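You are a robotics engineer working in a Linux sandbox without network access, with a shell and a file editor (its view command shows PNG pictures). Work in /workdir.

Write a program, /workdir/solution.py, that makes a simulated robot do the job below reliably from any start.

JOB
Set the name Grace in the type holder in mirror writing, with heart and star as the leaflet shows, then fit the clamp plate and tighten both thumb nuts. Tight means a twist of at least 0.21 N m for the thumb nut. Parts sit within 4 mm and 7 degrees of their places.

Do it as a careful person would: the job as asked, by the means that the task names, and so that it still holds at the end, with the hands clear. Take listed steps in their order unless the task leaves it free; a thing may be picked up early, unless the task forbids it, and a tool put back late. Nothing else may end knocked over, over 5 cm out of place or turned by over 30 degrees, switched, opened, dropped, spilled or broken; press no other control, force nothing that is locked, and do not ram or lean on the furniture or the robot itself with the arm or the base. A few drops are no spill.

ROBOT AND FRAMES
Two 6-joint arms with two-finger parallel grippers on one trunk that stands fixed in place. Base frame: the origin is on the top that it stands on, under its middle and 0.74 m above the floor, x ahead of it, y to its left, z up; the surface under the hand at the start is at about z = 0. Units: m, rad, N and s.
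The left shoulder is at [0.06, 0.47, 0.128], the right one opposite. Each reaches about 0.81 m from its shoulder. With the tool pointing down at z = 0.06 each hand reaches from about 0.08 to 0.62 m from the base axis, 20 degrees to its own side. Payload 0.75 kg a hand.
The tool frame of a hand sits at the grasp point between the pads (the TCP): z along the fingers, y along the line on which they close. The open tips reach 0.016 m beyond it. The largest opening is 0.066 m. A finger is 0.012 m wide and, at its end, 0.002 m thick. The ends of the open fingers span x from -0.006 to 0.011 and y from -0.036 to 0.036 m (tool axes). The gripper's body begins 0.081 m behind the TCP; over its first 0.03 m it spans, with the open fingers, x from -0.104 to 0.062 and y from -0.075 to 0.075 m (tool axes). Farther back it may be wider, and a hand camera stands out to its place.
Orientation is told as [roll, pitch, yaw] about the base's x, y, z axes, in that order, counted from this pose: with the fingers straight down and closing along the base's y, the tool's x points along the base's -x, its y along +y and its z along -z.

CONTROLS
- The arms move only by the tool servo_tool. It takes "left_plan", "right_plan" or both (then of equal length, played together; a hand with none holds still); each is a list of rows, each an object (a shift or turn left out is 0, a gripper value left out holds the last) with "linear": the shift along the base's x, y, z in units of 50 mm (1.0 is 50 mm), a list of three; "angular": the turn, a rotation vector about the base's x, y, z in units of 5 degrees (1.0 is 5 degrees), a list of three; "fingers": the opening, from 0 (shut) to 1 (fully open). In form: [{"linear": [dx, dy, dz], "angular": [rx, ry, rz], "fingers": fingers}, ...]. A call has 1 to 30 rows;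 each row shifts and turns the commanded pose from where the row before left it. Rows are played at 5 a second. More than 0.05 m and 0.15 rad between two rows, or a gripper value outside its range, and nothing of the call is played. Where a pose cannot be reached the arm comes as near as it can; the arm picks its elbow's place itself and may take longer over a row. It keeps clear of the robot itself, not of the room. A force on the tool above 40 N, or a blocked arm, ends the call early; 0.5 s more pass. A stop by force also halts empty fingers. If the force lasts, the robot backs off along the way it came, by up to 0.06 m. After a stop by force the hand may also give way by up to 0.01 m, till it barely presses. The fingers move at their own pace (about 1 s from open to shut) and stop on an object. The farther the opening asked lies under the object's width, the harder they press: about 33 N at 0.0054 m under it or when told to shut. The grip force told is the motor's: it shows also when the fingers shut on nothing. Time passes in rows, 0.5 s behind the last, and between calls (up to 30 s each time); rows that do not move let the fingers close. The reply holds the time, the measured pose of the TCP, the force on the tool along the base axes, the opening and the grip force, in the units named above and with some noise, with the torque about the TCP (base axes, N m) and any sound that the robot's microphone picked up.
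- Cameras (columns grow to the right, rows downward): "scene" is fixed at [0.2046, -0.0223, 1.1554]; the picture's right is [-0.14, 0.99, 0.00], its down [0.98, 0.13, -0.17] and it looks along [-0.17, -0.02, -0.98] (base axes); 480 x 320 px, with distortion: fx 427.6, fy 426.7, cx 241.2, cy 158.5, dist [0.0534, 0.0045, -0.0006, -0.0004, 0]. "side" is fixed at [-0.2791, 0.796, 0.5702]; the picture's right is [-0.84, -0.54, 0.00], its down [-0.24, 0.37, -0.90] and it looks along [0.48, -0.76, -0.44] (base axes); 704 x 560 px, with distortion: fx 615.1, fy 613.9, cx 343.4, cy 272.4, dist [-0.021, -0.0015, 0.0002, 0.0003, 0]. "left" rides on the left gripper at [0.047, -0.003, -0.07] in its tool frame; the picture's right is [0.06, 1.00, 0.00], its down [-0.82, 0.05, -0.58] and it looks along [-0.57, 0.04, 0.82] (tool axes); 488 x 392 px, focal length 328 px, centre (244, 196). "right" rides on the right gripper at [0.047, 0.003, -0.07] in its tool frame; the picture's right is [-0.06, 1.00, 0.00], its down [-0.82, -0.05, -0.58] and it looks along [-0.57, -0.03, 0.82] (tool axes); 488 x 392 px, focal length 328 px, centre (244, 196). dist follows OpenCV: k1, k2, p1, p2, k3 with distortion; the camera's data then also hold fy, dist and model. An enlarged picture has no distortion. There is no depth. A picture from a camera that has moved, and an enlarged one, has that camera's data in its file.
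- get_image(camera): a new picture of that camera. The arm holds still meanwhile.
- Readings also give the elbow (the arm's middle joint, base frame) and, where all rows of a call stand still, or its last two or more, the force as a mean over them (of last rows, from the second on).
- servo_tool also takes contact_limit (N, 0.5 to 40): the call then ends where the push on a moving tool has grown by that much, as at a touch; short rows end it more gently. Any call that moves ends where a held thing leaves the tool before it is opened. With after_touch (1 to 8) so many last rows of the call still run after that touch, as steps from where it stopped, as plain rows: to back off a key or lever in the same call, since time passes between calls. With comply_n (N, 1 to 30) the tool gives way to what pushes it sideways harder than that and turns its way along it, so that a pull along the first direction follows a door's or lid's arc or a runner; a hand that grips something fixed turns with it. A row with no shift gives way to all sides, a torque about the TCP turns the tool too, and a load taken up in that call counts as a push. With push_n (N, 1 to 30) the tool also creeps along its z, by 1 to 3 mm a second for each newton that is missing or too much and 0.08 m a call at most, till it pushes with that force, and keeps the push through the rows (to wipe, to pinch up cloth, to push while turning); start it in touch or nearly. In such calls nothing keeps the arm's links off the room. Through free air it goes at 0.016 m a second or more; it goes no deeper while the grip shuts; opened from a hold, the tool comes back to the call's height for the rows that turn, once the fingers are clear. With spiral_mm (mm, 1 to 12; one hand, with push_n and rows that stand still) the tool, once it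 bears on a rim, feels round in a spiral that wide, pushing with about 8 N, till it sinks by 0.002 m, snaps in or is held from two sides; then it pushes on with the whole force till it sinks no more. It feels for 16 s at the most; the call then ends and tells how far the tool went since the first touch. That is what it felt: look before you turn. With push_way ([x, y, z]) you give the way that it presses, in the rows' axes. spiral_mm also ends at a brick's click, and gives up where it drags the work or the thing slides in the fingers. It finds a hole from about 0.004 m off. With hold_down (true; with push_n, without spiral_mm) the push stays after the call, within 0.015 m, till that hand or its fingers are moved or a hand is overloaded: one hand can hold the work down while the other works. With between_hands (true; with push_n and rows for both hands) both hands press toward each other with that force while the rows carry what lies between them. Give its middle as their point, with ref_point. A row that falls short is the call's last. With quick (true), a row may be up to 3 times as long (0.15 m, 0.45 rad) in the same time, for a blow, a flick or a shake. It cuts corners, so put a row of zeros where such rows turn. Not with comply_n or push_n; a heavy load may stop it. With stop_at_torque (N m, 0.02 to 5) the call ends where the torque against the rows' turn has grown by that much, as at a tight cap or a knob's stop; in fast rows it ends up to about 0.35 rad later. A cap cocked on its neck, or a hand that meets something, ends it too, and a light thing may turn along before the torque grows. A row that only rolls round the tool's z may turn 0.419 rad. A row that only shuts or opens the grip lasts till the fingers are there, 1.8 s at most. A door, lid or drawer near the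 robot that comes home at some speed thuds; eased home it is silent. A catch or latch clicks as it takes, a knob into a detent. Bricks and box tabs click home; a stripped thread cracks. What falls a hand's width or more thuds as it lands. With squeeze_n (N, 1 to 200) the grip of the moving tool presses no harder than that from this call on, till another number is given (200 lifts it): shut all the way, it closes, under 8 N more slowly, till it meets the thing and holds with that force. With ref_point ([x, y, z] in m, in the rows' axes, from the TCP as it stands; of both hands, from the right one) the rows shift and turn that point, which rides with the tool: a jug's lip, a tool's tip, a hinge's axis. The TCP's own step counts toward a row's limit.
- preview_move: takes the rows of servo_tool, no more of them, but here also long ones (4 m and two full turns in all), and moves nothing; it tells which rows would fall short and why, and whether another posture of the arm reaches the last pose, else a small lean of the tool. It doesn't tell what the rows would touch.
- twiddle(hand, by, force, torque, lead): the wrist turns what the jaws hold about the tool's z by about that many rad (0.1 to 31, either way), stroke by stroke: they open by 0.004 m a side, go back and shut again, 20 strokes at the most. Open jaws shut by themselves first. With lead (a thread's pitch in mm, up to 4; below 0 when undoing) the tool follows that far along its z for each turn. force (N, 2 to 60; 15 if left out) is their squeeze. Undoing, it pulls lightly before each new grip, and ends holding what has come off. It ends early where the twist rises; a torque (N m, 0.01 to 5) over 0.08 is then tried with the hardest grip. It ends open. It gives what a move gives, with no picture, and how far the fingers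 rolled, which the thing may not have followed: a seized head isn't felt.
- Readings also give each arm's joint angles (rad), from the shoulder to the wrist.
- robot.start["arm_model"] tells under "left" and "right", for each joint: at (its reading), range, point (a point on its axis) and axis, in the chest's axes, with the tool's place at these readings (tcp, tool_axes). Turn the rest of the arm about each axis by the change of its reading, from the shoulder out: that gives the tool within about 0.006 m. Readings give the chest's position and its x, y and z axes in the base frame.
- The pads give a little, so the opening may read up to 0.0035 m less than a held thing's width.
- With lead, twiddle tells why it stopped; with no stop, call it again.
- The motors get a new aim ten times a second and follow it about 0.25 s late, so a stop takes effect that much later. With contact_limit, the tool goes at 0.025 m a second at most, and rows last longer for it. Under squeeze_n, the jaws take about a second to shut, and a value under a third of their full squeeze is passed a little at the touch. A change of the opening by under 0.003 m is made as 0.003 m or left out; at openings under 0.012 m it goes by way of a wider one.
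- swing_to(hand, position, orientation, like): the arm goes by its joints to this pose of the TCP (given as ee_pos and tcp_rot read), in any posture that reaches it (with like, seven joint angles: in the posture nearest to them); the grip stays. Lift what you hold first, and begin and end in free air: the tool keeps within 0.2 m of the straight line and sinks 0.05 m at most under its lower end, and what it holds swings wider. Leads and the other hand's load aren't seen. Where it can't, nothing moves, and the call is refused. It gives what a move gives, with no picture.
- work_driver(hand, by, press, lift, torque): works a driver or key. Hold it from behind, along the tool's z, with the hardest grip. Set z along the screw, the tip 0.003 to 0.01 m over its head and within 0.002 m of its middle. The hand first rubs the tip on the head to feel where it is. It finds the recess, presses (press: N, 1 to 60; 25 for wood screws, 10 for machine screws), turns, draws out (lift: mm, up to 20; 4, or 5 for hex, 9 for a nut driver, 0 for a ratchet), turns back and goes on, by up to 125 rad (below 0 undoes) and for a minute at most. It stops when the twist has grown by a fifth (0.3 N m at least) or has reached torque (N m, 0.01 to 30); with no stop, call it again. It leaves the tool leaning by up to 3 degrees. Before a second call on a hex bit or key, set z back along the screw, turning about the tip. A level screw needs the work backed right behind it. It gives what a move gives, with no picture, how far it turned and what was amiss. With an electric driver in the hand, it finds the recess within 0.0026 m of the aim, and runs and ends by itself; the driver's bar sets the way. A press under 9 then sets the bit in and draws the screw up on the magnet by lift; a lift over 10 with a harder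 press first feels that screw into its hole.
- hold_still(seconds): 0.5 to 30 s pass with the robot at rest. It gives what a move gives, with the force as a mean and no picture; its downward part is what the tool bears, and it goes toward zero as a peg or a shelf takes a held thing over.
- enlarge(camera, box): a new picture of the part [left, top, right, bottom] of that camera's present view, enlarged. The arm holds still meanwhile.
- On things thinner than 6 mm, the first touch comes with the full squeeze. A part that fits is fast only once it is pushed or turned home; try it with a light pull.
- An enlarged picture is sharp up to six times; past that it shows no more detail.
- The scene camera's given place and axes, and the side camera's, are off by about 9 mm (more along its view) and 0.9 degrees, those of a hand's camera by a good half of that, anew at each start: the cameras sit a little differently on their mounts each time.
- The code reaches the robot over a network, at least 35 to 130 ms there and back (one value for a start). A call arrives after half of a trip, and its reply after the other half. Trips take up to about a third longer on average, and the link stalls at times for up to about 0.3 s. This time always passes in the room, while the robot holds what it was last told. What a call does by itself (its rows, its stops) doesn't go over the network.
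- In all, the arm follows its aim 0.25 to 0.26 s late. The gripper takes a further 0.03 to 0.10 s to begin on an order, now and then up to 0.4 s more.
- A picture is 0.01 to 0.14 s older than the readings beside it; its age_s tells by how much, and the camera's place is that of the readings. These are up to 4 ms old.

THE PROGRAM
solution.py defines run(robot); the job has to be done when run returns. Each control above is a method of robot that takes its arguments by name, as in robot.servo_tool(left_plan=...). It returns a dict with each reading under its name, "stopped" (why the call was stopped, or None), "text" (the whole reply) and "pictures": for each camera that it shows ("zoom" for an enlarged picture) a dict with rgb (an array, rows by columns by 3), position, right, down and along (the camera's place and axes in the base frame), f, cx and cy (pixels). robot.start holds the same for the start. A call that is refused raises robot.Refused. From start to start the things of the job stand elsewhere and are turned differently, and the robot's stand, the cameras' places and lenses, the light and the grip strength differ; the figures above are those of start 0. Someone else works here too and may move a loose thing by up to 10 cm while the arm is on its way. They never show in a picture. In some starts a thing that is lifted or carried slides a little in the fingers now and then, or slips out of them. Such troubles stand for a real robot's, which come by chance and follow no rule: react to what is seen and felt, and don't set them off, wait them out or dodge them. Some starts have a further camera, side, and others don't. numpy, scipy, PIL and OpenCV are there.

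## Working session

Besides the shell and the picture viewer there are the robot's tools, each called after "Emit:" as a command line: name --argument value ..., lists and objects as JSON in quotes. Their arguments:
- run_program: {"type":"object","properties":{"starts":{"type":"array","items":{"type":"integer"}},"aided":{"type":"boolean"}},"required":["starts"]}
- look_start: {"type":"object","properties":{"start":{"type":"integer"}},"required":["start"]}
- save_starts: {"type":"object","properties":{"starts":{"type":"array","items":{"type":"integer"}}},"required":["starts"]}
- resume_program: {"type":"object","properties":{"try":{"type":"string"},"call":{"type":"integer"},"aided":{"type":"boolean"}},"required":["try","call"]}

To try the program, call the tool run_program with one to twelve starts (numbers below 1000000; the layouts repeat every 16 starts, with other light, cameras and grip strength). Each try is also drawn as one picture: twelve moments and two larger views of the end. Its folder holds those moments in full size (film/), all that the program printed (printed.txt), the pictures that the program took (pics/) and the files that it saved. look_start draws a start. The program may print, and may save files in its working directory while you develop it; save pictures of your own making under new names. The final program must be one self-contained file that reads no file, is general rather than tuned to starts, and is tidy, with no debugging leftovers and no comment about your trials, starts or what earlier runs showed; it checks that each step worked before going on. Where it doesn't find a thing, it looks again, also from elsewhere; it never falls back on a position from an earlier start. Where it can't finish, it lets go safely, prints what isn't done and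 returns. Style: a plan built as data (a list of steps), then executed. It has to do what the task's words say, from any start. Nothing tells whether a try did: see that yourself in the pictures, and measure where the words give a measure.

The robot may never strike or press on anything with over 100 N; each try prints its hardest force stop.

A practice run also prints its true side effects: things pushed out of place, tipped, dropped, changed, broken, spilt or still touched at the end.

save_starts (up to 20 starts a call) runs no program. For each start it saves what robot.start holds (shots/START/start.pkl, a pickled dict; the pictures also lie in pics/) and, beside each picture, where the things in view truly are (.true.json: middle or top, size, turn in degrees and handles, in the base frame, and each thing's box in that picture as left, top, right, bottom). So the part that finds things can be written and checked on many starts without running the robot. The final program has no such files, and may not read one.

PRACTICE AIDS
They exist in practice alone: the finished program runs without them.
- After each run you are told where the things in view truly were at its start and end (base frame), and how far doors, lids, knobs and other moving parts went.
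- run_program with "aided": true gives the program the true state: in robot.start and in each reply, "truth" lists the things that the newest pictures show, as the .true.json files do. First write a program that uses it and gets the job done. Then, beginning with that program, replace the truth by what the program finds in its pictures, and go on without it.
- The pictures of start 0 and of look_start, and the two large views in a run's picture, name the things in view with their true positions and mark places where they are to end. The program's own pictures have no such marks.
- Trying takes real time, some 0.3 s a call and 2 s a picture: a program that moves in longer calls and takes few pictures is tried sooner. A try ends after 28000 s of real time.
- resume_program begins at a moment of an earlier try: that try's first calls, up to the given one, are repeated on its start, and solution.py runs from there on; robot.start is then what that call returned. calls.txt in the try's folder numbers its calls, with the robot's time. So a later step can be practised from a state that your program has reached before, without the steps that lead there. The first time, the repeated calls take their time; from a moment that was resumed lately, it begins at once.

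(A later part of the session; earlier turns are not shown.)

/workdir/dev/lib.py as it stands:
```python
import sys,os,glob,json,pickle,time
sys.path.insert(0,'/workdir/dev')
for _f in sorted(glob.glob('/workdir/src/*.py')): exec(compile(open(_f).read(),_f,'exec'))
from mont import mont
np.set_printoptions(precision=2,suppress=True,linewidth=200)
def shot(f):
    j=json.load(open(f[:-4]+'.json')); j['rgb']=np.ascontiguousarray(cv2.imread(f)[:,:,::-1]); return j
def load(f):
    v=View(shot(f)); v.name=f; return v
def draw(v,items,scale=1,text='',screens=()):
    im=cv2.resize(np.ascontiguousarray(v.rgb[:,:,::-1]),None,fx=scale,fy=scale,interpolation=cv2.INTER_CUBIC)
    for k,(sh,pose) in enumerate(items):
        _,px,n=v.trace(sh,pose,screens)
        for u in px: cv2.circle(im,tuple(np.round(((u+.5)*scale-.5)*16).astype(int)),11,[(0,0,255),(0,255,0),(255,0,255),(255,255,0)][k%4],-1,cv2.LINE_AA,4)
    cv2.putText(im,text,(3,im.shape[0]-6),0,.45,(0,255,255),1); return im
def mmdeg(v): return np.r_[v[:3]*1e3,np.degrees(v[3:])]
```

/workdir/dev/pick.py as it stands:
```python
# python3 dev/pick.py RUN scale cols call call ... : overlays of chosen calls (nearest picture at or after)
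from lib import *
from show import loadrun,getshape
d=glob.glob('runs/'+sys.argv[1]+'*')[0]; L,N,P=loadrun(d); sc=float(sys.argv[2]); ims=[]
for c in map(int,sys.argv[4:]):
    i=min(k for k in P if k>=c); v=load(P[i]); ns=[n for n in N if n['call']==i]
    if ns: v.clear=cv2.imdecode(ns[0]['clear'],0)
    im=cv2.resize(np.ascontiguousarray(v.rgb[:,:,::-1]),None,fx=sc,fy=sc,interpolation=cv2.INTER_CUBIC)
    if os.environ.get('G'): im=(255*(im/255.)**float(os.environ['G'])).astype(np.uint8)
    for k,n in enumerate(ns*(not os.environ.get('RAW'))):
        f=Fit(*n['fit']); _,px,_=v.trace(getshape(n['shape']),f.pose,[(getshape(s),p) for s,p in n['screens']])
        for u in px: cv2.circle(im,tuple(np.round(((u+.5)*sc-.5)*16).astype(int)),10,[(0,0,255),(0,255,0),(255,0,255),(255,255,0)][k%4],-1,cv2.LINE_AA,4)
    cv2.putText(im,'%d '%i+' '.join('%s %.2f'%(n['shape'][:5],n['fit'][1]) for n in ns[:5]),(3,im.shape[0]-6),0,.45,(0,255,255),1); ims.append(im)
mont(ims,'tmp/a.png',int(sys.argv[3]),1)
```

```bash
cd /workdir; sed -n '/STEP screw on the near/,$p' runs/030_start67/trace.txt | cut -c1-190 | head -50; echo; sed -n '/STEP screw on the far/,/STEP screw on the near/p' runs/030_start67/trace.txt | cut -c1-190 | head -50
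```

```text
690 t761 STEP screw on the near nut
690 t761   pick right near nut False [  0.   0.   0.   0. 180.   0.] 0.0387
691 t764   pick left near nut False [  0.   0.   0.   0. 180.   0.] 0.0313
691 t764   pick right near nut False [  0.   0.   0.   0. 180.   0.] 0.0387
691 t764   pick left near nut False [  0.   0.   0.   0. 180.   0.] 0.0313
696 t769   go r near nut [11.2 -9.4 37.3] miss [ 0.   0.8  1.3 -0.1 -0.3  0.5] F [0.6, -0.3, -1.3] NU0.98
698 t771   go r near nut [ 6.5 -5.5 20.4] miss [ 0.1 -0.1  0.7  0.1  0.   0.2] F [1.0, 3.3, -1.6] NU0.99
701 t774   pick right near nut True [ -1.   -0.1 -22.8  -7.1 -19.2  39. ] 0.027
708 t789   put_down right
713 t798   go r near nut [ 0.4 -0.3 37.8] miss [-0.6 -0.2  0.   0.3  0.2  0.6] F [0.4, -0.7, -1.8] NU0.93
715 t800   go r near nut [ 0.4 -0.3 19.8] miss [-0.6  1.1  0.2 -0.   0.1  0.3] F [0.2, -0.3, -0.9] NU0.93
718 t802   pick right near nut True [  0.6  -0.  -20.2   0.2  -0.2  39.4] 0.027
720 t808   hover NU0.89 PL0.92 G0.00 he0.00 rowX [-54.8 -36.8 -21.   -3.4  14.8  32.7  52.4]
722 t811   go r holder [97.5  0.  24. ] miss [-1.5 -0.1 -1.1  1.   0.8 -0.1] F [0.8, 0.0, -0.8] NU0.63 NU0.76 PL0.72 G0.00 he0.31
724 t813   go r holder [97.5  0.  18. ] miss [ 1.1  0.6  0.3  0.2 -0.1 -0.1] F [0.7, -0.1, -1.1] NU0.78 NU0.79 PL0.90 G0.00 he0.00
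726 t814   go r holder [97.5  0.  18. ] miss [-0.4  1.3 -0.5  0.7  0.4  0.3] F [0.0, -0.4, -0.3] NU0.72 NU0.78 PL0.92 G0.00 he1.00
728 t815   go r holder [97.5  0.  18. ] miss [ 0.5 -0.1 -0.   0.2 -0.2 -0.2] F [0.3, -0.4, -1.4] NU0.78 NU0.78 PL0.93 G0.00 he0.73
730 t817   go r holder [97.5  0.  12.6] miss [-0.   0.6  0.   0.1 -0.  -0.1] F [-2.1, 0.1, -1.1] NU0.79 NU0.79 PL0.92 G0.00 he0.73
732 t818   go r holder [97.5  0.   8.7] miss [-1.   1.1  2.3  0.4  0.2 -0.1] F [0.3, -0.3, -1.4] NU0.78 NU0.82 PL0.95 G0.00 he0.80
733 t820   roll 8 T 0.02 F [1.3, 0.6, 0.9] pos [ 252.3 -249.9   62.2] [ 0.8 -2.4] 0.027
734 t823   roll 107 T 0.02 F [0.4, 0.6, -0.4] pos [ 251.3 -250.4   62.3] [ 0.6 -2.5] 0.027
737 t826   roll -160 T -0.0 F [1.8, 1.8, 1.2] pos [ 252.2 -250.7   62.3] [ 0.8 -2.5] 0.0391
737 t826   stroke near nut False tool [ 1.65  0.62 -0.71  0.11 -0.3  -0.03] sag [ -2. -17.  -6.   0.  -3.  -1.]
739 t827   go r holder [99.2 -0.6 27.3] miss [-1.1  0.1  3.2  0.7  0.8  0.1] F [1.3, 1.5, 0.4] PL0.31 G0.75 he0.71
741 t829   go r holder [99.2 -0.6 27.3] miss [ 2.4 -1.2 -1.2 -0.4 -0.1  0.1] F [-0.2, -1.1, -0.9] PL0.82 G0.89 he0.74
743 t830   go r holder [99.2 -0.6 27.3] miss [ 1.4 -0.  -1.5  0.  -0.2 -0. ] F [-0.3, 0.3, 0.0] PL0.87 G0.88 he0.73
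745 t832   roll 8 T 0.03 F [-1.2, -1.5, 0.1] pos [ 252.8 -252.1   53.3] [ 1.7 -2.9] 0.0268
746 t836   roll 152 T 0.07 F [-4.7, 4.9, -0.4] pos [ 248.1 -247.7   53.9] [ 1.  -2.5] 0.0263
749 t840   roll -160 T 0.0 F [-0.3, 0.5, -0.8] pos [ 252.5 -251.    54.1] [ 1.7 -2.9] 0.0393
749 t840   stroke near nut False tool [ 1.62  0.63 -1.15  0.15 -0.3  -0.03] sag [ -0. -14.  -7.   2.  -0.  -2.]
751 t841   go r holder [99.1 -0.6 27.3] miss [-0.  -0.5 -0.3  0.1  0.1 -0. ] F [1.1, 0.0, -0.8] PL0.81 G0.83 he0.76
753 t843 ## screw on the near nut: near nut is not on its stud
781 t861   take_in ['A', 'B', 'C', 'E', 'G', 'K', 'R', 'far nut', 'heart', 'holder', 'plate', 'spot', 'star'] room 0.057 K0.91 B0.83 he0.59 st0.56 he0.55 he0.52 he0.52 E0.52 A0.51 he0.51 he0
804 t872   take_in ['A', 'B', 'C', 'E', 'G', 'K', 'R', 'far nut', 'heart', 'holder', 'plate', 'spot', 'star'] room 0.057 K0.92 B0.83 st0.56 he0.55 E0.52 he0.52 he0.51 he0.51 A0.51 he0.49 he0
816 t887   take_in ['A', 'B', 'C', 'E', 'G', 'K', 'R', 'far nut', 'heart', 'holder', 'plate', 'spot', 'star'] room 0.057 he0.59 he0.56 he0.56 he0.50 A0.47 he0.46 he0.44 he0.44 he0.44 he0.44 
828 t898   take_in ['A', 'B', 'C', 'E', 'G', 'K', 'R', 'far nut', 'heart', 'holder', 'plate', 'spot', 'star'] room 0.057 st0.79 A0.73 G0.69 he0.60 he0.57 he0.55 he0.52 he0.51 C0.49 he0.49 he
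840 t908   take_in ['A', 'B', 'C', 'E', 'G', 'K', 'R', 'far nut', 'heart', 'holder', 'plate', 'spot', 'star'] room 0.057 he0.61 he0.57 he0.56 he0.56 he0.52 he0.52 he0.51 he0.46 he0.46 he0.46
852 t920   take_in ['A', 'B', 'C', 'E', 'G', 'K', 'R', 'far nut', 'heart', 'holder', 'plate', 'spot', 'star'] room 0.057 B0.69 he0.57 he0.48 he0.44 he0.44 he0.44 he0.44 he0.43 he0.43 he0.43 
864 t930   take_in ['A', 'B', 'C', 'E', 'G', 'K', 'R', 'far nut', 'heart', 'holder', 'plate', 'spot', 'star'] room 0.057 he0.81 he0.58 he0.56 he0.56 he0.52 he0.52 A0.49 he0.48 he0.46 he0.45 
864 t930 ## screw on the near nut: cannot find near nut
891 t951   take_in ['A', 'B', 'C', 'E', 'G', 'K', 'R', 'far nut', 'heart', 'holder', 'plate', 'spot', 'star'] room 0.057 K0.91 B0.83 he0.59 st0.56 he0.53 E0.52 he0.52 he0.52 A0.51 he0.50 he0
914 t962   take_in ['A', 'B', 'C', 'E', 'G', 'K', 'R', 'far nut', 'heart', 'holder', 'plate', 'spot', 'star'] room 0.057 K0.92 B0.83 st0.56 he0.55 E0.52 he0.52 he0.52 A0.51 he0.50 he0.50 he0
926 t977   take_in ['A', 'B', 'C', 'E', 'G', 'K', 'R', 'far nut', 'heart', 'holder', 'plate', 'spot', 'star'] room 0.057 he0.60 he0.58 he0.55 he0.54 he0.50 he0.46 he0.45 he0.44 he0.44 he0.43
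938 t988   take_in ['A', 'B', 'C', 'E', 'G', 'K', 'R', 'far nut', 'heart', 'holder', 'plate', 'spot', 'star'] room 0.057 st0.78 he0.77 A0.72 he0.60 he0.57 he0.55 he0.51 he0.50 C0.50 he0.49 A
950 t999   take_in ['A', 'B', 'C', 'E', 'G', 'K', 'R', 'far nut', 'heart', 'holder', 'plate', 'spot', 'star'] room 0.057 he0.61 he0.58 he0.57 he0.56 he0.53 he0.53 he0.50 he0.47 he0.47 he0.46
962 t1010   take_in ['A', 'B', 'C', 'E', 'G', 'K', 'R', 'far nut', 'heart', 'holder', 'plate', 'spot', 'star'] room 0.057 B0.59 he0.58 he0.49 he0.48 he0.48 he0.44 he0.44 he0.44 he0.44 he0.43
974 t1021   take_in ['A', 'B', 'C', 'E', 'G', 'K', 'R', 'far nut', 'heart', 'holder', 'plate', 'spot', 'star'] room 0.057 he0.56 he0.53 he0.53 he0.52 he0.50 he0.50 he0.49 he0.47 he0.47 he0.4
974 t1021 ## screw on the near nut: cannot find near nut
1001 t1042   take_in ['A', 'B', 'C', 'E', 'G', 'K', 'R', 'far nut', 'heart', 'holder', 'plate', 'spot', 'star'] room 0.057 K0.91 B0.83 st0.56 he0.54 E0.52 he0.52 he0.52 he0.52 A0.51 he0.51 h
1024 t1053   take_in ['A', 'B', 'C', 'E', 'G', 'K', 'R', 'far nut', 'heart', 'holder', 'plate', 'spot', 'star'] room 0.057 K0.92 B0.83 st0.56 he0.55 E0.52 he0.52 he0.51 A0.51 he0.50 he0.50 h

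435 t485 STEP screw on the far nut
440 t490   go r far nut [ 0.5 -0.  37.8] miss [ 0.6 -0.6 -0.1  0.   0.  -0.1] F [-0.2, -0.4, -0.9] NU0.90
442 t492   go r far nut [ 0.5 -0.  19.8] miss [-0.9 -0.3 -1.2 -0.3  0.1  0.1] F [0.3, -0.8, -1.5] NU0.90
445 t495   pick right far nut True [  0.6   0.  -18.6   0.4   0.5  -0.1] 0.027
447 t498   hover NU0.57 NU0.64 PL0.85 st0.86 E0.93 rowX [-54.9 -37.1 -21.2  -3.6  14.6  32.6  52.3]
449 t501   go r holder [-97.5   0.   24. ] miss [ 0.1  1.4 -2.3  2.5  2.5 -0.1] F [-0.5, -3.0, -0.4] NU0.57 NU0.65 PL0.79 st0.99 E0.98
451 t502   go r holder [-97.5   0.   24. ] miss [ 0.7 -1.1  0.5  0.2  0.4 -0.1] F [-1.8, -3.4, -1.1] NU0.57 NU0.57 PL0.89 st0.95 E0.98
453 t504   go r holder [-97.5   0.   18. ] miss [-0.7  0.7 -1.   0.3  0.1 -0. ] F [-0.1, 0.2, -0.3] NU0.62 NU0.62 PL0.89 st0.98 E0.99
455 t505   go r holder [-97.5   0.   18. ] miss [ 0.5  1.1 -0.1  0.3 -0.1 -0.1] F [0.4, 0.4, -0.5] NU0.58 NU0.58 PL0.85 st0.96 E0.99
457 t506   go r holder [-97.5   0.   18. ] miss [ 0.7  0.6  0.4 -0.7 -0.8 -0.2] F [-0.9, -1.8, -1.1] NU0.55 NU0.60 PL0.89 st0.96 E0.98
459 t508   go r holder [-97.5   0.   12.6] miss [-0.6  0.3  1.6 -0.2 -0.  -0.2] F [0.9, 1.8, 0.8] NU0.62 NU0.61 PL0.84 st0.96 E0.99
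461 t509   go r holder [-97.5   0.    8.7] miss [-0.9  0.9  4.8  1.1  1.8 -0.5] F [1.1, 2.2, 5.7] NU0.65 NU0.65 PL0.97 st0.97 E0.98
463 t510   go r holder [-97.5   0.   18. ] miss [ 1.  -1.6 -0.4  0.3  0.4 -0.3] F [-1.4, -3.2, -0.4] NU0.64 NU0.68 PL0.79 st0.95 E0.97
465 t512   go r holder [-97.5   0.   18. ] miss [ 0.5  0.6 -0.1  0.3  0.1 -0.5] F [-0.7, -2.3, -2.2] NU0.75 NU0.75 PL0.98 st0.94 E0.99
467 t513   go r holder [-97.5   0.   12.6] miss [-0.4  0.9  1.3  0.4  0.4 -0.8] F [-1.5, -2.8, -0.3] NU0.79 NU0.75 PL1.00 st0.96 E0.98
469 t515   go r holder [-97.5   0.    8.7] miss [-1.2  1.2  5.4  0.4  0.8 -0.5] F [0.7, -0.2, 6.2] NU0.76 NU0.76 PL0.97 st0.97 E0.98
471 t516   go r holder [-96.9   0.   18. ] miss [-1.   0.9  0.7  0.2  0.4 -0.5] F [-0.3, 0.5, 0.7] NU0.76 NU0.76 PL0.97 st0.94 E0.98
473 t518   go r holder [-96.9   0.   18. ] miss [ 0.7  0.  -1.7 -0.3 -0.3 -0.9] F [-0.4, -0.7, -0.5] NU0.79 NU0.79 PL1.00 st0.95 E0.98
475 t519   go r holder [-96.9   0.   18. ] miss [ 0.1 -1.1 -1.7 -0.2 -0.4 -0.4] F [-0.3, -2.1, -0.8] NU0.75 NU0.76 PL0.90 st0.97 E0.98
477 t520   go r holder [-96.9   0.   18. ] miss [-0.1  0.  -1.6  0.2 -0.2 -0.4] F [2.5, 4.9, -0.2] NU0.78 NU0.79 PL0.97 st0.94 E0.97
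479 t522   go r holder [-96.9   0.   12.6] miss [-0.3 -0.2  1.6  0.   0.2 -0.2] F [-2.0, -1.8, -0.6] NU0.81 PL1.00 st0.96 E0.98
481 t523   go r holder [-96.9   0.    8.7] miss [-1.2  0.8  5.1  0.8  1.1 -0.3] F [0.3, -0.3, 7.4] NU0.83 PL1.00 st0.97 E0.98
483 t524   go r holder [-98.1   0.   18. ] miss [ 0.1 -0.1  2.4  0.1  0.2 -0.2] F [-1.4, -3.3, -1.2] NU0.79 NU0.78 PL0.81 st0.95 E0.98
485 t526   go r holder [-98.1   0.   18. ] miss [-0.4  0.8  1.4  0.1  0.2  0.1] F [-2.4, -3.6, -1.3] NU0.77 NU0.77 PL0.78 st0.99 E0.97
487 t527   go r holder [-98.1   0.   18. ] miss [-0.   0.9 -1.4 -0.  -0.3 -0. ] F [-0.5, -2.9, -0.6] NU0.80 NU0.80 PL0.84 st0.99 E0.98
489 t528   go r holder [-98.1   0.   12.6] miss [-1.1  1.2  1.   0.2  0.3 -0.1] F [0.8, 2.9, 0.5] NU0.85 PL1.00 st0.99 E0.96
491 t530   go r holder [-98.1   0.    8.7] miss [-1.6  1.1  2.3  0.6  0.8 -0. ] F [1.8, 5.9, 0.2] NU0.79 NU0.77 PL1.00 st0.99 E0.97
492 t531   roll 8 T -0.01 F [1.2, 4.1, 0.0] pos [253.3 -51.3  58.4] [ 1.4 -5.3] 0.0263
493 t534   roll 107 T 0.03 F [-0.1, 1.3, -1.9] pos [252.6 -50.7  60.4] [ 1.8 -5.8] 0.0263
496 t538   roll -160 T 0.02 F [-1.2, -3.8, -0.2] pos [252.3 -53.1  58.8] [ 1.  -5.9] 0.0393
496 t538   stroke far nut False tool [ 1.68  0.56 -1.5   0.21 -0.34 -0.04] sag [  2.  -5. -10.  -5.  -6.   2.]
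498 t539   go r holder [-95.8  -0.6  27.3] miss [-1.1  0.6 -0.7 -0.1 -0.2  0.2] F [-0.2, 1.7, -0.3] PL0.96 st0.95 E0.00
500 t540   go r holder [-95.8  -0.6  27.3] miss [-0.7  0.6 -0.6 -0.1 -0.1  0.2] F [-0.1, 1.8, -0.4] PL0.91 st0.99 E0.00
502 t542   roll 8 T 0.03 F [2.1, 5.6, 3.4] pos [252.  -53.1  53.5] [ 2.5 -1.3] 0.0263
503 t547   roll 152 T 0.04 F [2.3, 6.8, -3.2] pos [251.4 -50.7  55.1] [ 3.8 -1.2] 0.0263
506 t550   roll -160 T 0.01 F [-0.3, -1.0, -1.4] pos [251.2 -54.3  52.5] [ 2.7 -1.5] 0.0393
506 t550   stroke far nut False tool [ 1.66  0.63 -1.18  0.19 -0.28 -0.04] sag [ 3. -9. -4. -8. -9.  6.]
508 t551   go r holder [-95.8  -0.6  27.3] miss [ 1.6  0.6 -1.2 -0.1 -0.3 -0.2] F [-0.1, -2.0, -0.8] PL0.93 st0.99 E0.00
510 t552   go r holder [-95.8  -0.6  27.3] miss [-1.1  0.5  0.7 -0.   0.2  0.1] F [-0.4, 0.4, -0.8] PL0.92 st0.99 E0.00
512 t554   roll 8 T 0.04 F [0.7, 2.1, -0.3] pos [251.9 -53.2  54.6] [ 2.7 -1.3] 0.027
513 t558   roll 152 T 0.03 F [2.2, 7.0, -3.1] pos [251.6 -51.   55.5] [ 4.  -1.1] 0.027
516 t562   roll -160 T 0.02 F [-1.5, -2.6, -1.5] pos [251.1 -55.3  54.7] [ 2.6 -1.6] 0.039
516 t562   stroke far nut False tool [ 1.68  0.6  -1.11  0.16 -0.27 -0.04] sag [  4.  -9.  -6. -10.  -8.   7.]
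518 t563   go r holder [-95.8  -0.6  27.3] miss [ 0.2  0.7  0.6  0.1  0.  -0. ] F [0.4, 0.1, -1.1] PL0.93 st0.99 E0.00
520 t565   roll 8 T 0.08 F [0.2, 2.7, 3.3] pos [251.9 -54.4  54.6] [ 2.7 -1.3] 0.0265
521 t569   roll 152 T 0.03 F [1.9, 7.4, -2.5] pos [250.9 -49.8  56.6] [ 3.9 -0.8] 0.0264
524 t572   roll -160 T -0.02 F [1.5, 1.6, -0.4] pos [250.8 -55.7  52.7] [ 2.6 -1.6] 0.0394
524 t572   stroke far nut False tool [ 1.69  0.62 -1.09  0.16 -0.28 -0.04] sag [  4.  -9.  -5. -10. -10.   7.]
526 t574   go r holder [-95.8  -0.6  27.3] miss [ 1.8  0.  -1.2 -0.1 -0.3  0. ] F [-1.5, -1.7, -0.4] PL0.95 st0.88 E0.00
528 t575   go r holder [-95.8  -0.6  27.3] miss [ 0.9  0.3 -0.7 -0.  -0.1 -0. ] F [0.2, 0.5, -0.6] PL0.88 st1.00 E0.00
```

```bash
cd /workdir; sed -n '/STEP screw on the near/,$p' runs/030_start64/trace.txt | cut -c1-190 | head -90
```

```text
655 t743 STEP screw on the near nut
660 t748   go r near nut [ 0.5  0.2 37.8] miss [ 1.5  0.7 -3.5  0.2  0.3  0.7] F [-0.9, -1.1, 0.0] NU0.89
662 t750   go r near nut [ 0.5  0.2 37.8] miss [ 0.3 -0.4 -3.5  0.1  0.2  0.2] F [-0.4, -0.7, -1.1] NU0.86
664 t751   go r near nut [ 0.5  0.2 19.8] miss [ 0.9 -0.4 -0.9 -0.1  0.1  0.2] F [1.0, 3.9, 0.2] NU0.84
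667 t754   pick right near nut True [ -1.4   0.1 -18.8   0.3   0.1 -20.7] 0.0262
669 t758   hover NU0.90 PL0.91 G0.00 he0.00 rowX [-54.6 -36.7 -20.7  -3.4  15.2  32.4  51. ]
671 t761   go r holder [97.5  0.  24. ] miss [-2.   3.  -1.6  1.9  0.7 -0.1] F [-0.6, -0.7, -2.3] NU0.60 NU0.80 PL0.75 G0.00 he0.00
673 t762   go r holder [97.5  0.  24. ] miss [ 0.3  0.6 -0.2  0.1 -0.1  0.1] F [-0.4, -0.8, -1.6] NU0.76 NU0.76 PL0.70 G0.00 he0.00
675 t763   go r holder [97.5  0.  18. ] miss [-0.9  1.3  1.4  0.   0.2  0. ] F [-0.1, 0.4, -0.7] NU0.81 PL0.72 G0.00 he0.17
677 t765   go r holder [97.5  0.  18. ] miss [-0.8  0.5 -0.2  0.  -0.1 -0.1] F [-0.5, 0.4, 0.9] NU0.80 NU0.81 PL0.68 G0.00 he0.07
679 t766   go r holder [97.5  0.  18. ] miss [-0.9  0.7  2.3  0.   0.5 -0.1] F [-0.3, 0.5, 0.5] NU0.77 NU0.77 PL0.70 G0.00 he0.07
681 t767   go r holder [97.5  0.  18. ] miss [ 0.2 -0.4 -1.5 -0.1 -0.5 -0.2] F [-1.6, 0.0, -1.4] NU0.81 PL0.67 G0.00 he0.07
683 t769   go r holder [97.5  0.  12.6] miss [-0.4  0.2  0.8  0.1 -0.1 -0.3] F [-0.4, 0.5, 2.0] NU0.77 NU0.76 PL0.61 G0.00 he0.07
685 t770   go r holder [97.5  0.   8.7] miss [-1.1  0.1  5.   1.2  0.7 -0.5] F [-0.1, -2.1, 7.9] NU0.75 NU0.85 PL0.65 G0.00 he0.18
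687 t772   go r holder [97.5  0.  18. ] miss [-0.3  0.4  1.4  0.4  0.4  0. ] F [-1.5, -1.6, -1.0] NU0.79 NU0.82 PL0.70 G0.00 he0.12
689 t773   go r holder [97.5  0.  18. ] miss [ 0.4  0.3 -2.3 -0.  -0.5 -0.1] F [0.6, 0.7, -1.7] NU0.82 PL0.62 G0.00 he0.12
691 t774   go r holder [97.5  0.  18. ] miss [-0.9  0.2  2.1  0.2  0.5 -0.2] F [-0.8, -0.9, 0.5] NU0.84 PL0.68 G0.00 he0.17
693 t776   go r holder [97.5  0.  18. ] miss [ 1.4  0.5 -2.6 -0.3 -0.8 -0.3] F [0.1, 1.6, -0.7] NU0.81 PL0.60 G0.00 he0.20
695 t777   go r holder [97.5  0.  18. ] miss [-1.   0.6  3.   0.6  0.6 -0. ] F [-0.3, 0.5, 0.3] NU0.77 NU0.77 PL0.65 G0.00 he0.16
695 t777 ## screw on the near nut: the right hand does not come to rest over holder
700 t783   hover NU0.74 NU0.83 PL0.58 G0.00 he0.00 PL0.96 G0.00 he0.00 rowX [-54.6 -36.7 -20.7  -3.4  15.2  32.4  51. ]
702 t786   go r holder [97.5  0.  24. ] miss [ -0.1 -11.9 -11.8  -1.   -2.2   0.4] F [-0.4, -1.7, -1.0] NU0.74 NU0.76 PL0.46 G0.00 he0.00 PL0.64 G0.00 he0.18
704 t788   go r holder [97.5  0.  24. ] miss [-1.8  2.1  1.1  1.4  1.5  0. ] F [-0.8, 0.8, -0.3] NU0.68 NU0.79 PL0.57 G0.00 he0.00
706 t789   go r holder [97.5  0.  18. ] miss [-0.2 -0.4 -1.6  0.2 -0.5 -0.4] F [-0.2, -0.7, -1.7] NU0.78 NU0.78 PL0.73 G0.00 he0.00
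708 t791   go r holder [97.5  0.  18. ] miss [-1.2  0.1  1.1  0.1  0.3  0.3] F [-0.6, 0.8, -0.3] NU0.78 NU0.78 PL0.69 G0.00 he0.00
710 t792   go r holder [97.5  0.  18. ] miss [ 0.   0.5 -1.  -0.  -0.2 -0.1] F [-0.2, -0.8, -1.3] NU0.78 NU0.77 PL0.64 G0.00 he0.00
712 t794   go r holder [97.5  0.  12.6] miss [-0.6  0.6 -1.  -0.1 -0.4 -0. ] F [0.6, 1.6, -1.0] NU0.75 NU0.75 PL0.64 G0.00 he0.00
714 t795   go r holder [97.5  0.   8.7] miss [-0.4  0.7  1.3 -0.1  0.2 -0.1] F [0.4, 1.4, -0.3] NU0.75 NU0.75 PL0.64 G0.00 he0.00
715 t796   roll 8 T 0.02 F [0.8, 2.4, -0.4] pos [ 112.9 -219.6   55.7] [-2.4 -3.2] 0.0262
716 t800   roll 107 T 0.03 F [-0.9, -0.3, -0.8] pos [ 112.5 -219.4   56. ] [-2.5 -3.3] 0.0262
719 t803   roll -160 T -0.01 F [0.2, 1.4, 0.1] pos [ 112.4 -219.2   56.1] [-2.3 -3.3] 0.0392
719 t803   stroke near nut False tool [ 1.07  0.66 -1.3  -0.09 -0.24  0.03] sag [ -1. -16.  -6.   1.   2.  -1.]
721 t804   go r holder [98.6 -0.7 27.3] miss [-2.1  0.9  3.3  0.1  1.1  0.4] F [-1.7, -0.8, 0.7] PL0.64 G0.28 he0.28
723 t805   go r holder [98.6 -0.7 27.3] miss [ 2.5  0.3 -3.4 -0.1 -1.1  0. ] F [0.4, 0.6, -1.1] PL0.72 G0.32 he0.32
725 t807   go r holder [98.6 -0.7 27.3] miss [-0.7  0.1  2.4 -0.   0.4  0.1] F [-0.4, -0.2, -0.9] PL0.78 G0.35 he0.33
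727 t809   roll 8 T -0.03 F [0.2, -2.4, 0.4] pos [ 111.5 -217.8   54. ] [ 2.  -3.2] 0.0269
728 t814   ! servo_tool stopped in row 12 (right hand): the torque grew by the amount asked; the commanded pose is now the measured one []
728 t814   roll 152 T -0.03 F [0.6, -0.3, 0.3] pos [ 104.6 -215.3   55.2] [ 0.9 -2.8] 0.0269
729 t815   roll 7 T 0.05 F [-8.5, 0.2, 7.5] pos [ 104.8 -215.    55.3] [ 1.1 -2.7] 0.0269
730 t816   roll 2 T 0.04 F [-8.2, 0.0, 10.2] pos [ 104.8 -214.8   55.5] [ 1.3 -2.7] 0.0269
731 t816   roll 3 T 0.07 F [-8.3, 3.1, 8.2] pos [ 104.8 -214.5   55.4] [ 1.4 -2.7] 0.0269
732 t818   roll 2 T 0.03 F [-7.6, 2.9, 8.8] pos [ 104.9 -214.4   55.6] [ 1.4 -2.6] 0.0269
733 t819   roll 4 T 0.13 F [-9.0, 0.8, 6.6] pos [ 104.8 -214.2   55.8] [ 1.2 -2.5] 0.0269
734 t820   roll 2 T 0.07 F [-8.4, 2.8, 7.5] pos [ 104.8 -214.    56.3] [ 1.2 -2.5] 0.0269
735 t821   roll 2 T 0.06 F [-8.8, -1.1, 9.2] pos [ 104.8 -213.9   56.4] [ 1.2 -2.6] 0.0269
736 t822   roll 2 T 0.09 F [-8.5, -1.4, 9.0] pos [ 104.7 -213.8   56.6] [ 1.2 -2.5] 0.0269
737 t822   roll 2 T 0.12 F [-9.8, -1.1, 9.4] pos [ 104.6 -213.7   56.7] [ 1.2 -2.5] 0.0269
738 t824   roll 2 T 0.11 F [-9.2, 0.1, 8.5] pos [ 104.5 -213.6   56.8] [ 1.3 -2.5] 0.0269
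739 t828   roll -161 T -0.03 F [-1.1, -2.2, -0.4] pos [ 111.3 -217.6   54.9] [ 1.5 -3.1] 0.0269
742 t830   roll 40 T -0.03 F [0.1, -3.0, 0.1] pos [ 111.5 -217.4   55. ] [ 1.6 -3.1] 0.0388
742 t830   stroke near nut False tool [ 1.05  0.66 -1.56 -0.07 -0.23  0.03] sag [ -2. -16.  -7.   3.   1.  -3.]
743 t831   ! swing_to None []
745 t832   go r holder [98.6 -0.7 27.3] miss [-1.4  0.9  0.6 -0.   0.   0. ] F [0.5, 0.0, -1.1] PL0.72 G0.35 he0.39
747 t834   go r holder [98.6 -0.7 27.3] miss [-2.3 -0.3  2.6  0.   0.4  0. ] F [0.4, -0.3, -0.2] PL0.78 G0.35 he0.36
749 t835   go r holder [98.6 -0.7 27.3] miss [ 0.   1.5 -0.9 -0.1 -0.2  0.1] F [0.7, 1.9, -0.7] PL0.76 G0.32 he0.39
751 t837   roll 8 T 0.02 F [0.1, 1.7, -0.4] pos [ 111.5 -218.3   50.1] [ 2.  -3.5] 0.0262
752 t841   ! servo_tool stopped in row 12 (right hand): the torque grew by the amount asked; the commanded pose is now the measured one []
752 t841   roll 152 T -0.0 F [-0.6, 0.6, 1.0] pos [ 103.5 -216.1   52.2] [ 1.1 -2.9] 0.0262
753 t842   roll 5 T 0.23 F [-12.7, 6.2, -3.8] pos [ 103.1 -215.7   52.2] [ 1.3 -2.8] 0.0262
754 t843   roll 2 T 0.24 F [-12.3, 0.0, -4.4] pos [ 102.8 -215.7   52.4] [ 1.2 -2.9] 0.0262
755 t847   roll -150 T -0.0 F [0.1, -0.5, -0.3] pos [ 112.3 -218.    52.6] [ 1.7 -3.2] 0.0262
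758 t849   roll 40 T 0.04 F [-0.7, 1.1, 0.7] pos [ 112.5 -217.7   52.7] [ 2.  -3.2] 0.0392
758 t849   stroke near nut False tool [ 1.05  0.65 -1.64 -0.09 -0.23  0.03] sag [ -1. -15.  -3.   1.  -0.   0.]
759 t850   ! swing_to None []
761 t851   go r holder [98.6 -0.7 27.3] miss [ 0.1  1.2 -0.5  0.  -0.1  0.1] F [-0.4, 0.7, -0.8] PL0.77 G0.35 he0.34
763 t853   go r holder [98.6 -0.7 27.3] miss [-0.8  0.6  2.3  0.   0.4  0.1] F [-0.3, -0.2, -0.1] PL0.75 G0.34 he0.35
765 t854   go r holder [98.6 -0.7 27.3] miss [ 0.5  0.4 -1.4 -0.  -0.3  0.1] F [0.0, 0.3, -1.1] PL0.76 G0.36 he0.37
767 t856   roll 8 T -0.01 F [-0.6, -0.1, -0.8] pos [ 111.6 -218.4   49.5] [ 2.1 -3.6] 0.0269
768 t859   ! servo_tool stopped in row 12 (right hand): the torque grew by the amount asked; the commanded pose is now the measured one []
768 t859   roll 152 T -0.01 F [-0.5, 0.2, -0.2] pos [ 105.4 -217.1   50. ] [ 1.1 -3.2] 0.0269
769 t860   roll 5 T 0.11 F [-8.4, 1.3, -2.8] pos [ 105.  -216.7   50.1] [ 1.4 -3.2] 0.0269
770 t861   roll 2 T 0.21 F [-10.8, 0.7, -3.7] pos [ 104.8 -216.6   50.1] [ 1.3 -3.3] 0.0269
771 t865   roll -140 T -0.02 F [0.7, 2.6, -0.5] pos [ 113.  -217.7   50.4] [ 1.8 -3.3] 0.0269
774 t867   roll 40 T 0.02 F [-0.8, 1.3, -0.1] pos [ 113.1 -217.4   50.5] [ 1.9 -3.1] 0.0388
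774 t867   stroke near nut False tool [ 1.05  0.65 -1.65 -0.1  -0.23  0.03] sag [ -1. -12.  -6.   1.  -0.   2.]
775 t868   ! swing_to None []
777 t869   go r holder [98.6 -0.7 27.3] miss [-0.8  0.9  0.3  0.   0.  -0.1] F [-1.1, 0.7, 0.5] PL0.77 G0.33 he0.36
779 t871   roll 8 T 0.01 F [-1.3, -1.5, 0.1] pos [ 111.5 -217.3   50.9] [ 2.  -3.1] 0.0266
780 t875   ! servo_tool stopped in row 11 (right hand): the torque grew by the amount asked; the commanded pose is now the measured one []
780 t875   roll 152 T -0.0 F [-0.7, -1.8, 0.2] pos [ 105.  -216.3   51.1] [ 1.3 -3.1] 0.0262
781 t876   roll 5 T 0.13 F [-6.6, -1.2, 4.5] pos [ 104.9 -215.9   51.3] [ 1.2 -2.9] 0.0262
782 t877   roll 2 T 0.14 F [-8.2, -0.4, 7.0] pos [ 105.1 -215.5   51.8] [ 1.2 -2.9] 0.0262
783 t878   roll 2 T 0.06 F [-6.6, 2.9, 5.8] pos [ 105.2 -215.3   52. ] [ 1.2 -2.8] 0.0262
784 t882   roll -137 T -0.01 F [0.5, -1.0, -0.1] pos [ 112.7 -217.4   52.5] [ 1.9 -3.2] 0.0262
787 t884   roll 40 T 0.03 F [-0.1, 0.7, 0.6] pos [ 112.2 -216.9   52.4] [ 1.7 -3.2] 0.0395
787 t884   stroke near nut False tool [ 1.05  0.65 -1.66 -0.1  -0.23  0.03] sag [ -1. -12.  -5.   2.  -0.   0.]
788 t885   ! swing_to None []
790 t886   go r holder [98.6 -0.7 27.3] miss [-0.3  0.6 -0.6 -0.1 -0.3 -0. ] F [-0.7, 0.8, -0.3] PL0.78 G0.33 he0.39
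792 t888   roll 8 T 0.01 F [1.0, 1.7, -0.2] pos [ 111.7 -217.1   50.1] [ 2.1 -3.3] 0.0266
793 t894   ! servo_tool stopped in row 14 (right hand): the torque grew by the amount asked; the commanded pose is now the measured one []
```

```bash
cd /workdir; python3 dev/pick.py 030_start67 1 4 720 722 728 732 736 739 741 743 748 751 461 491; cp tmp/a.png tmp/b.png; python3 dev/pick.py 030_start64 1 4 669 671 677 685 700 702 714 718 721 725 741 749
```

```text
(no output)
```

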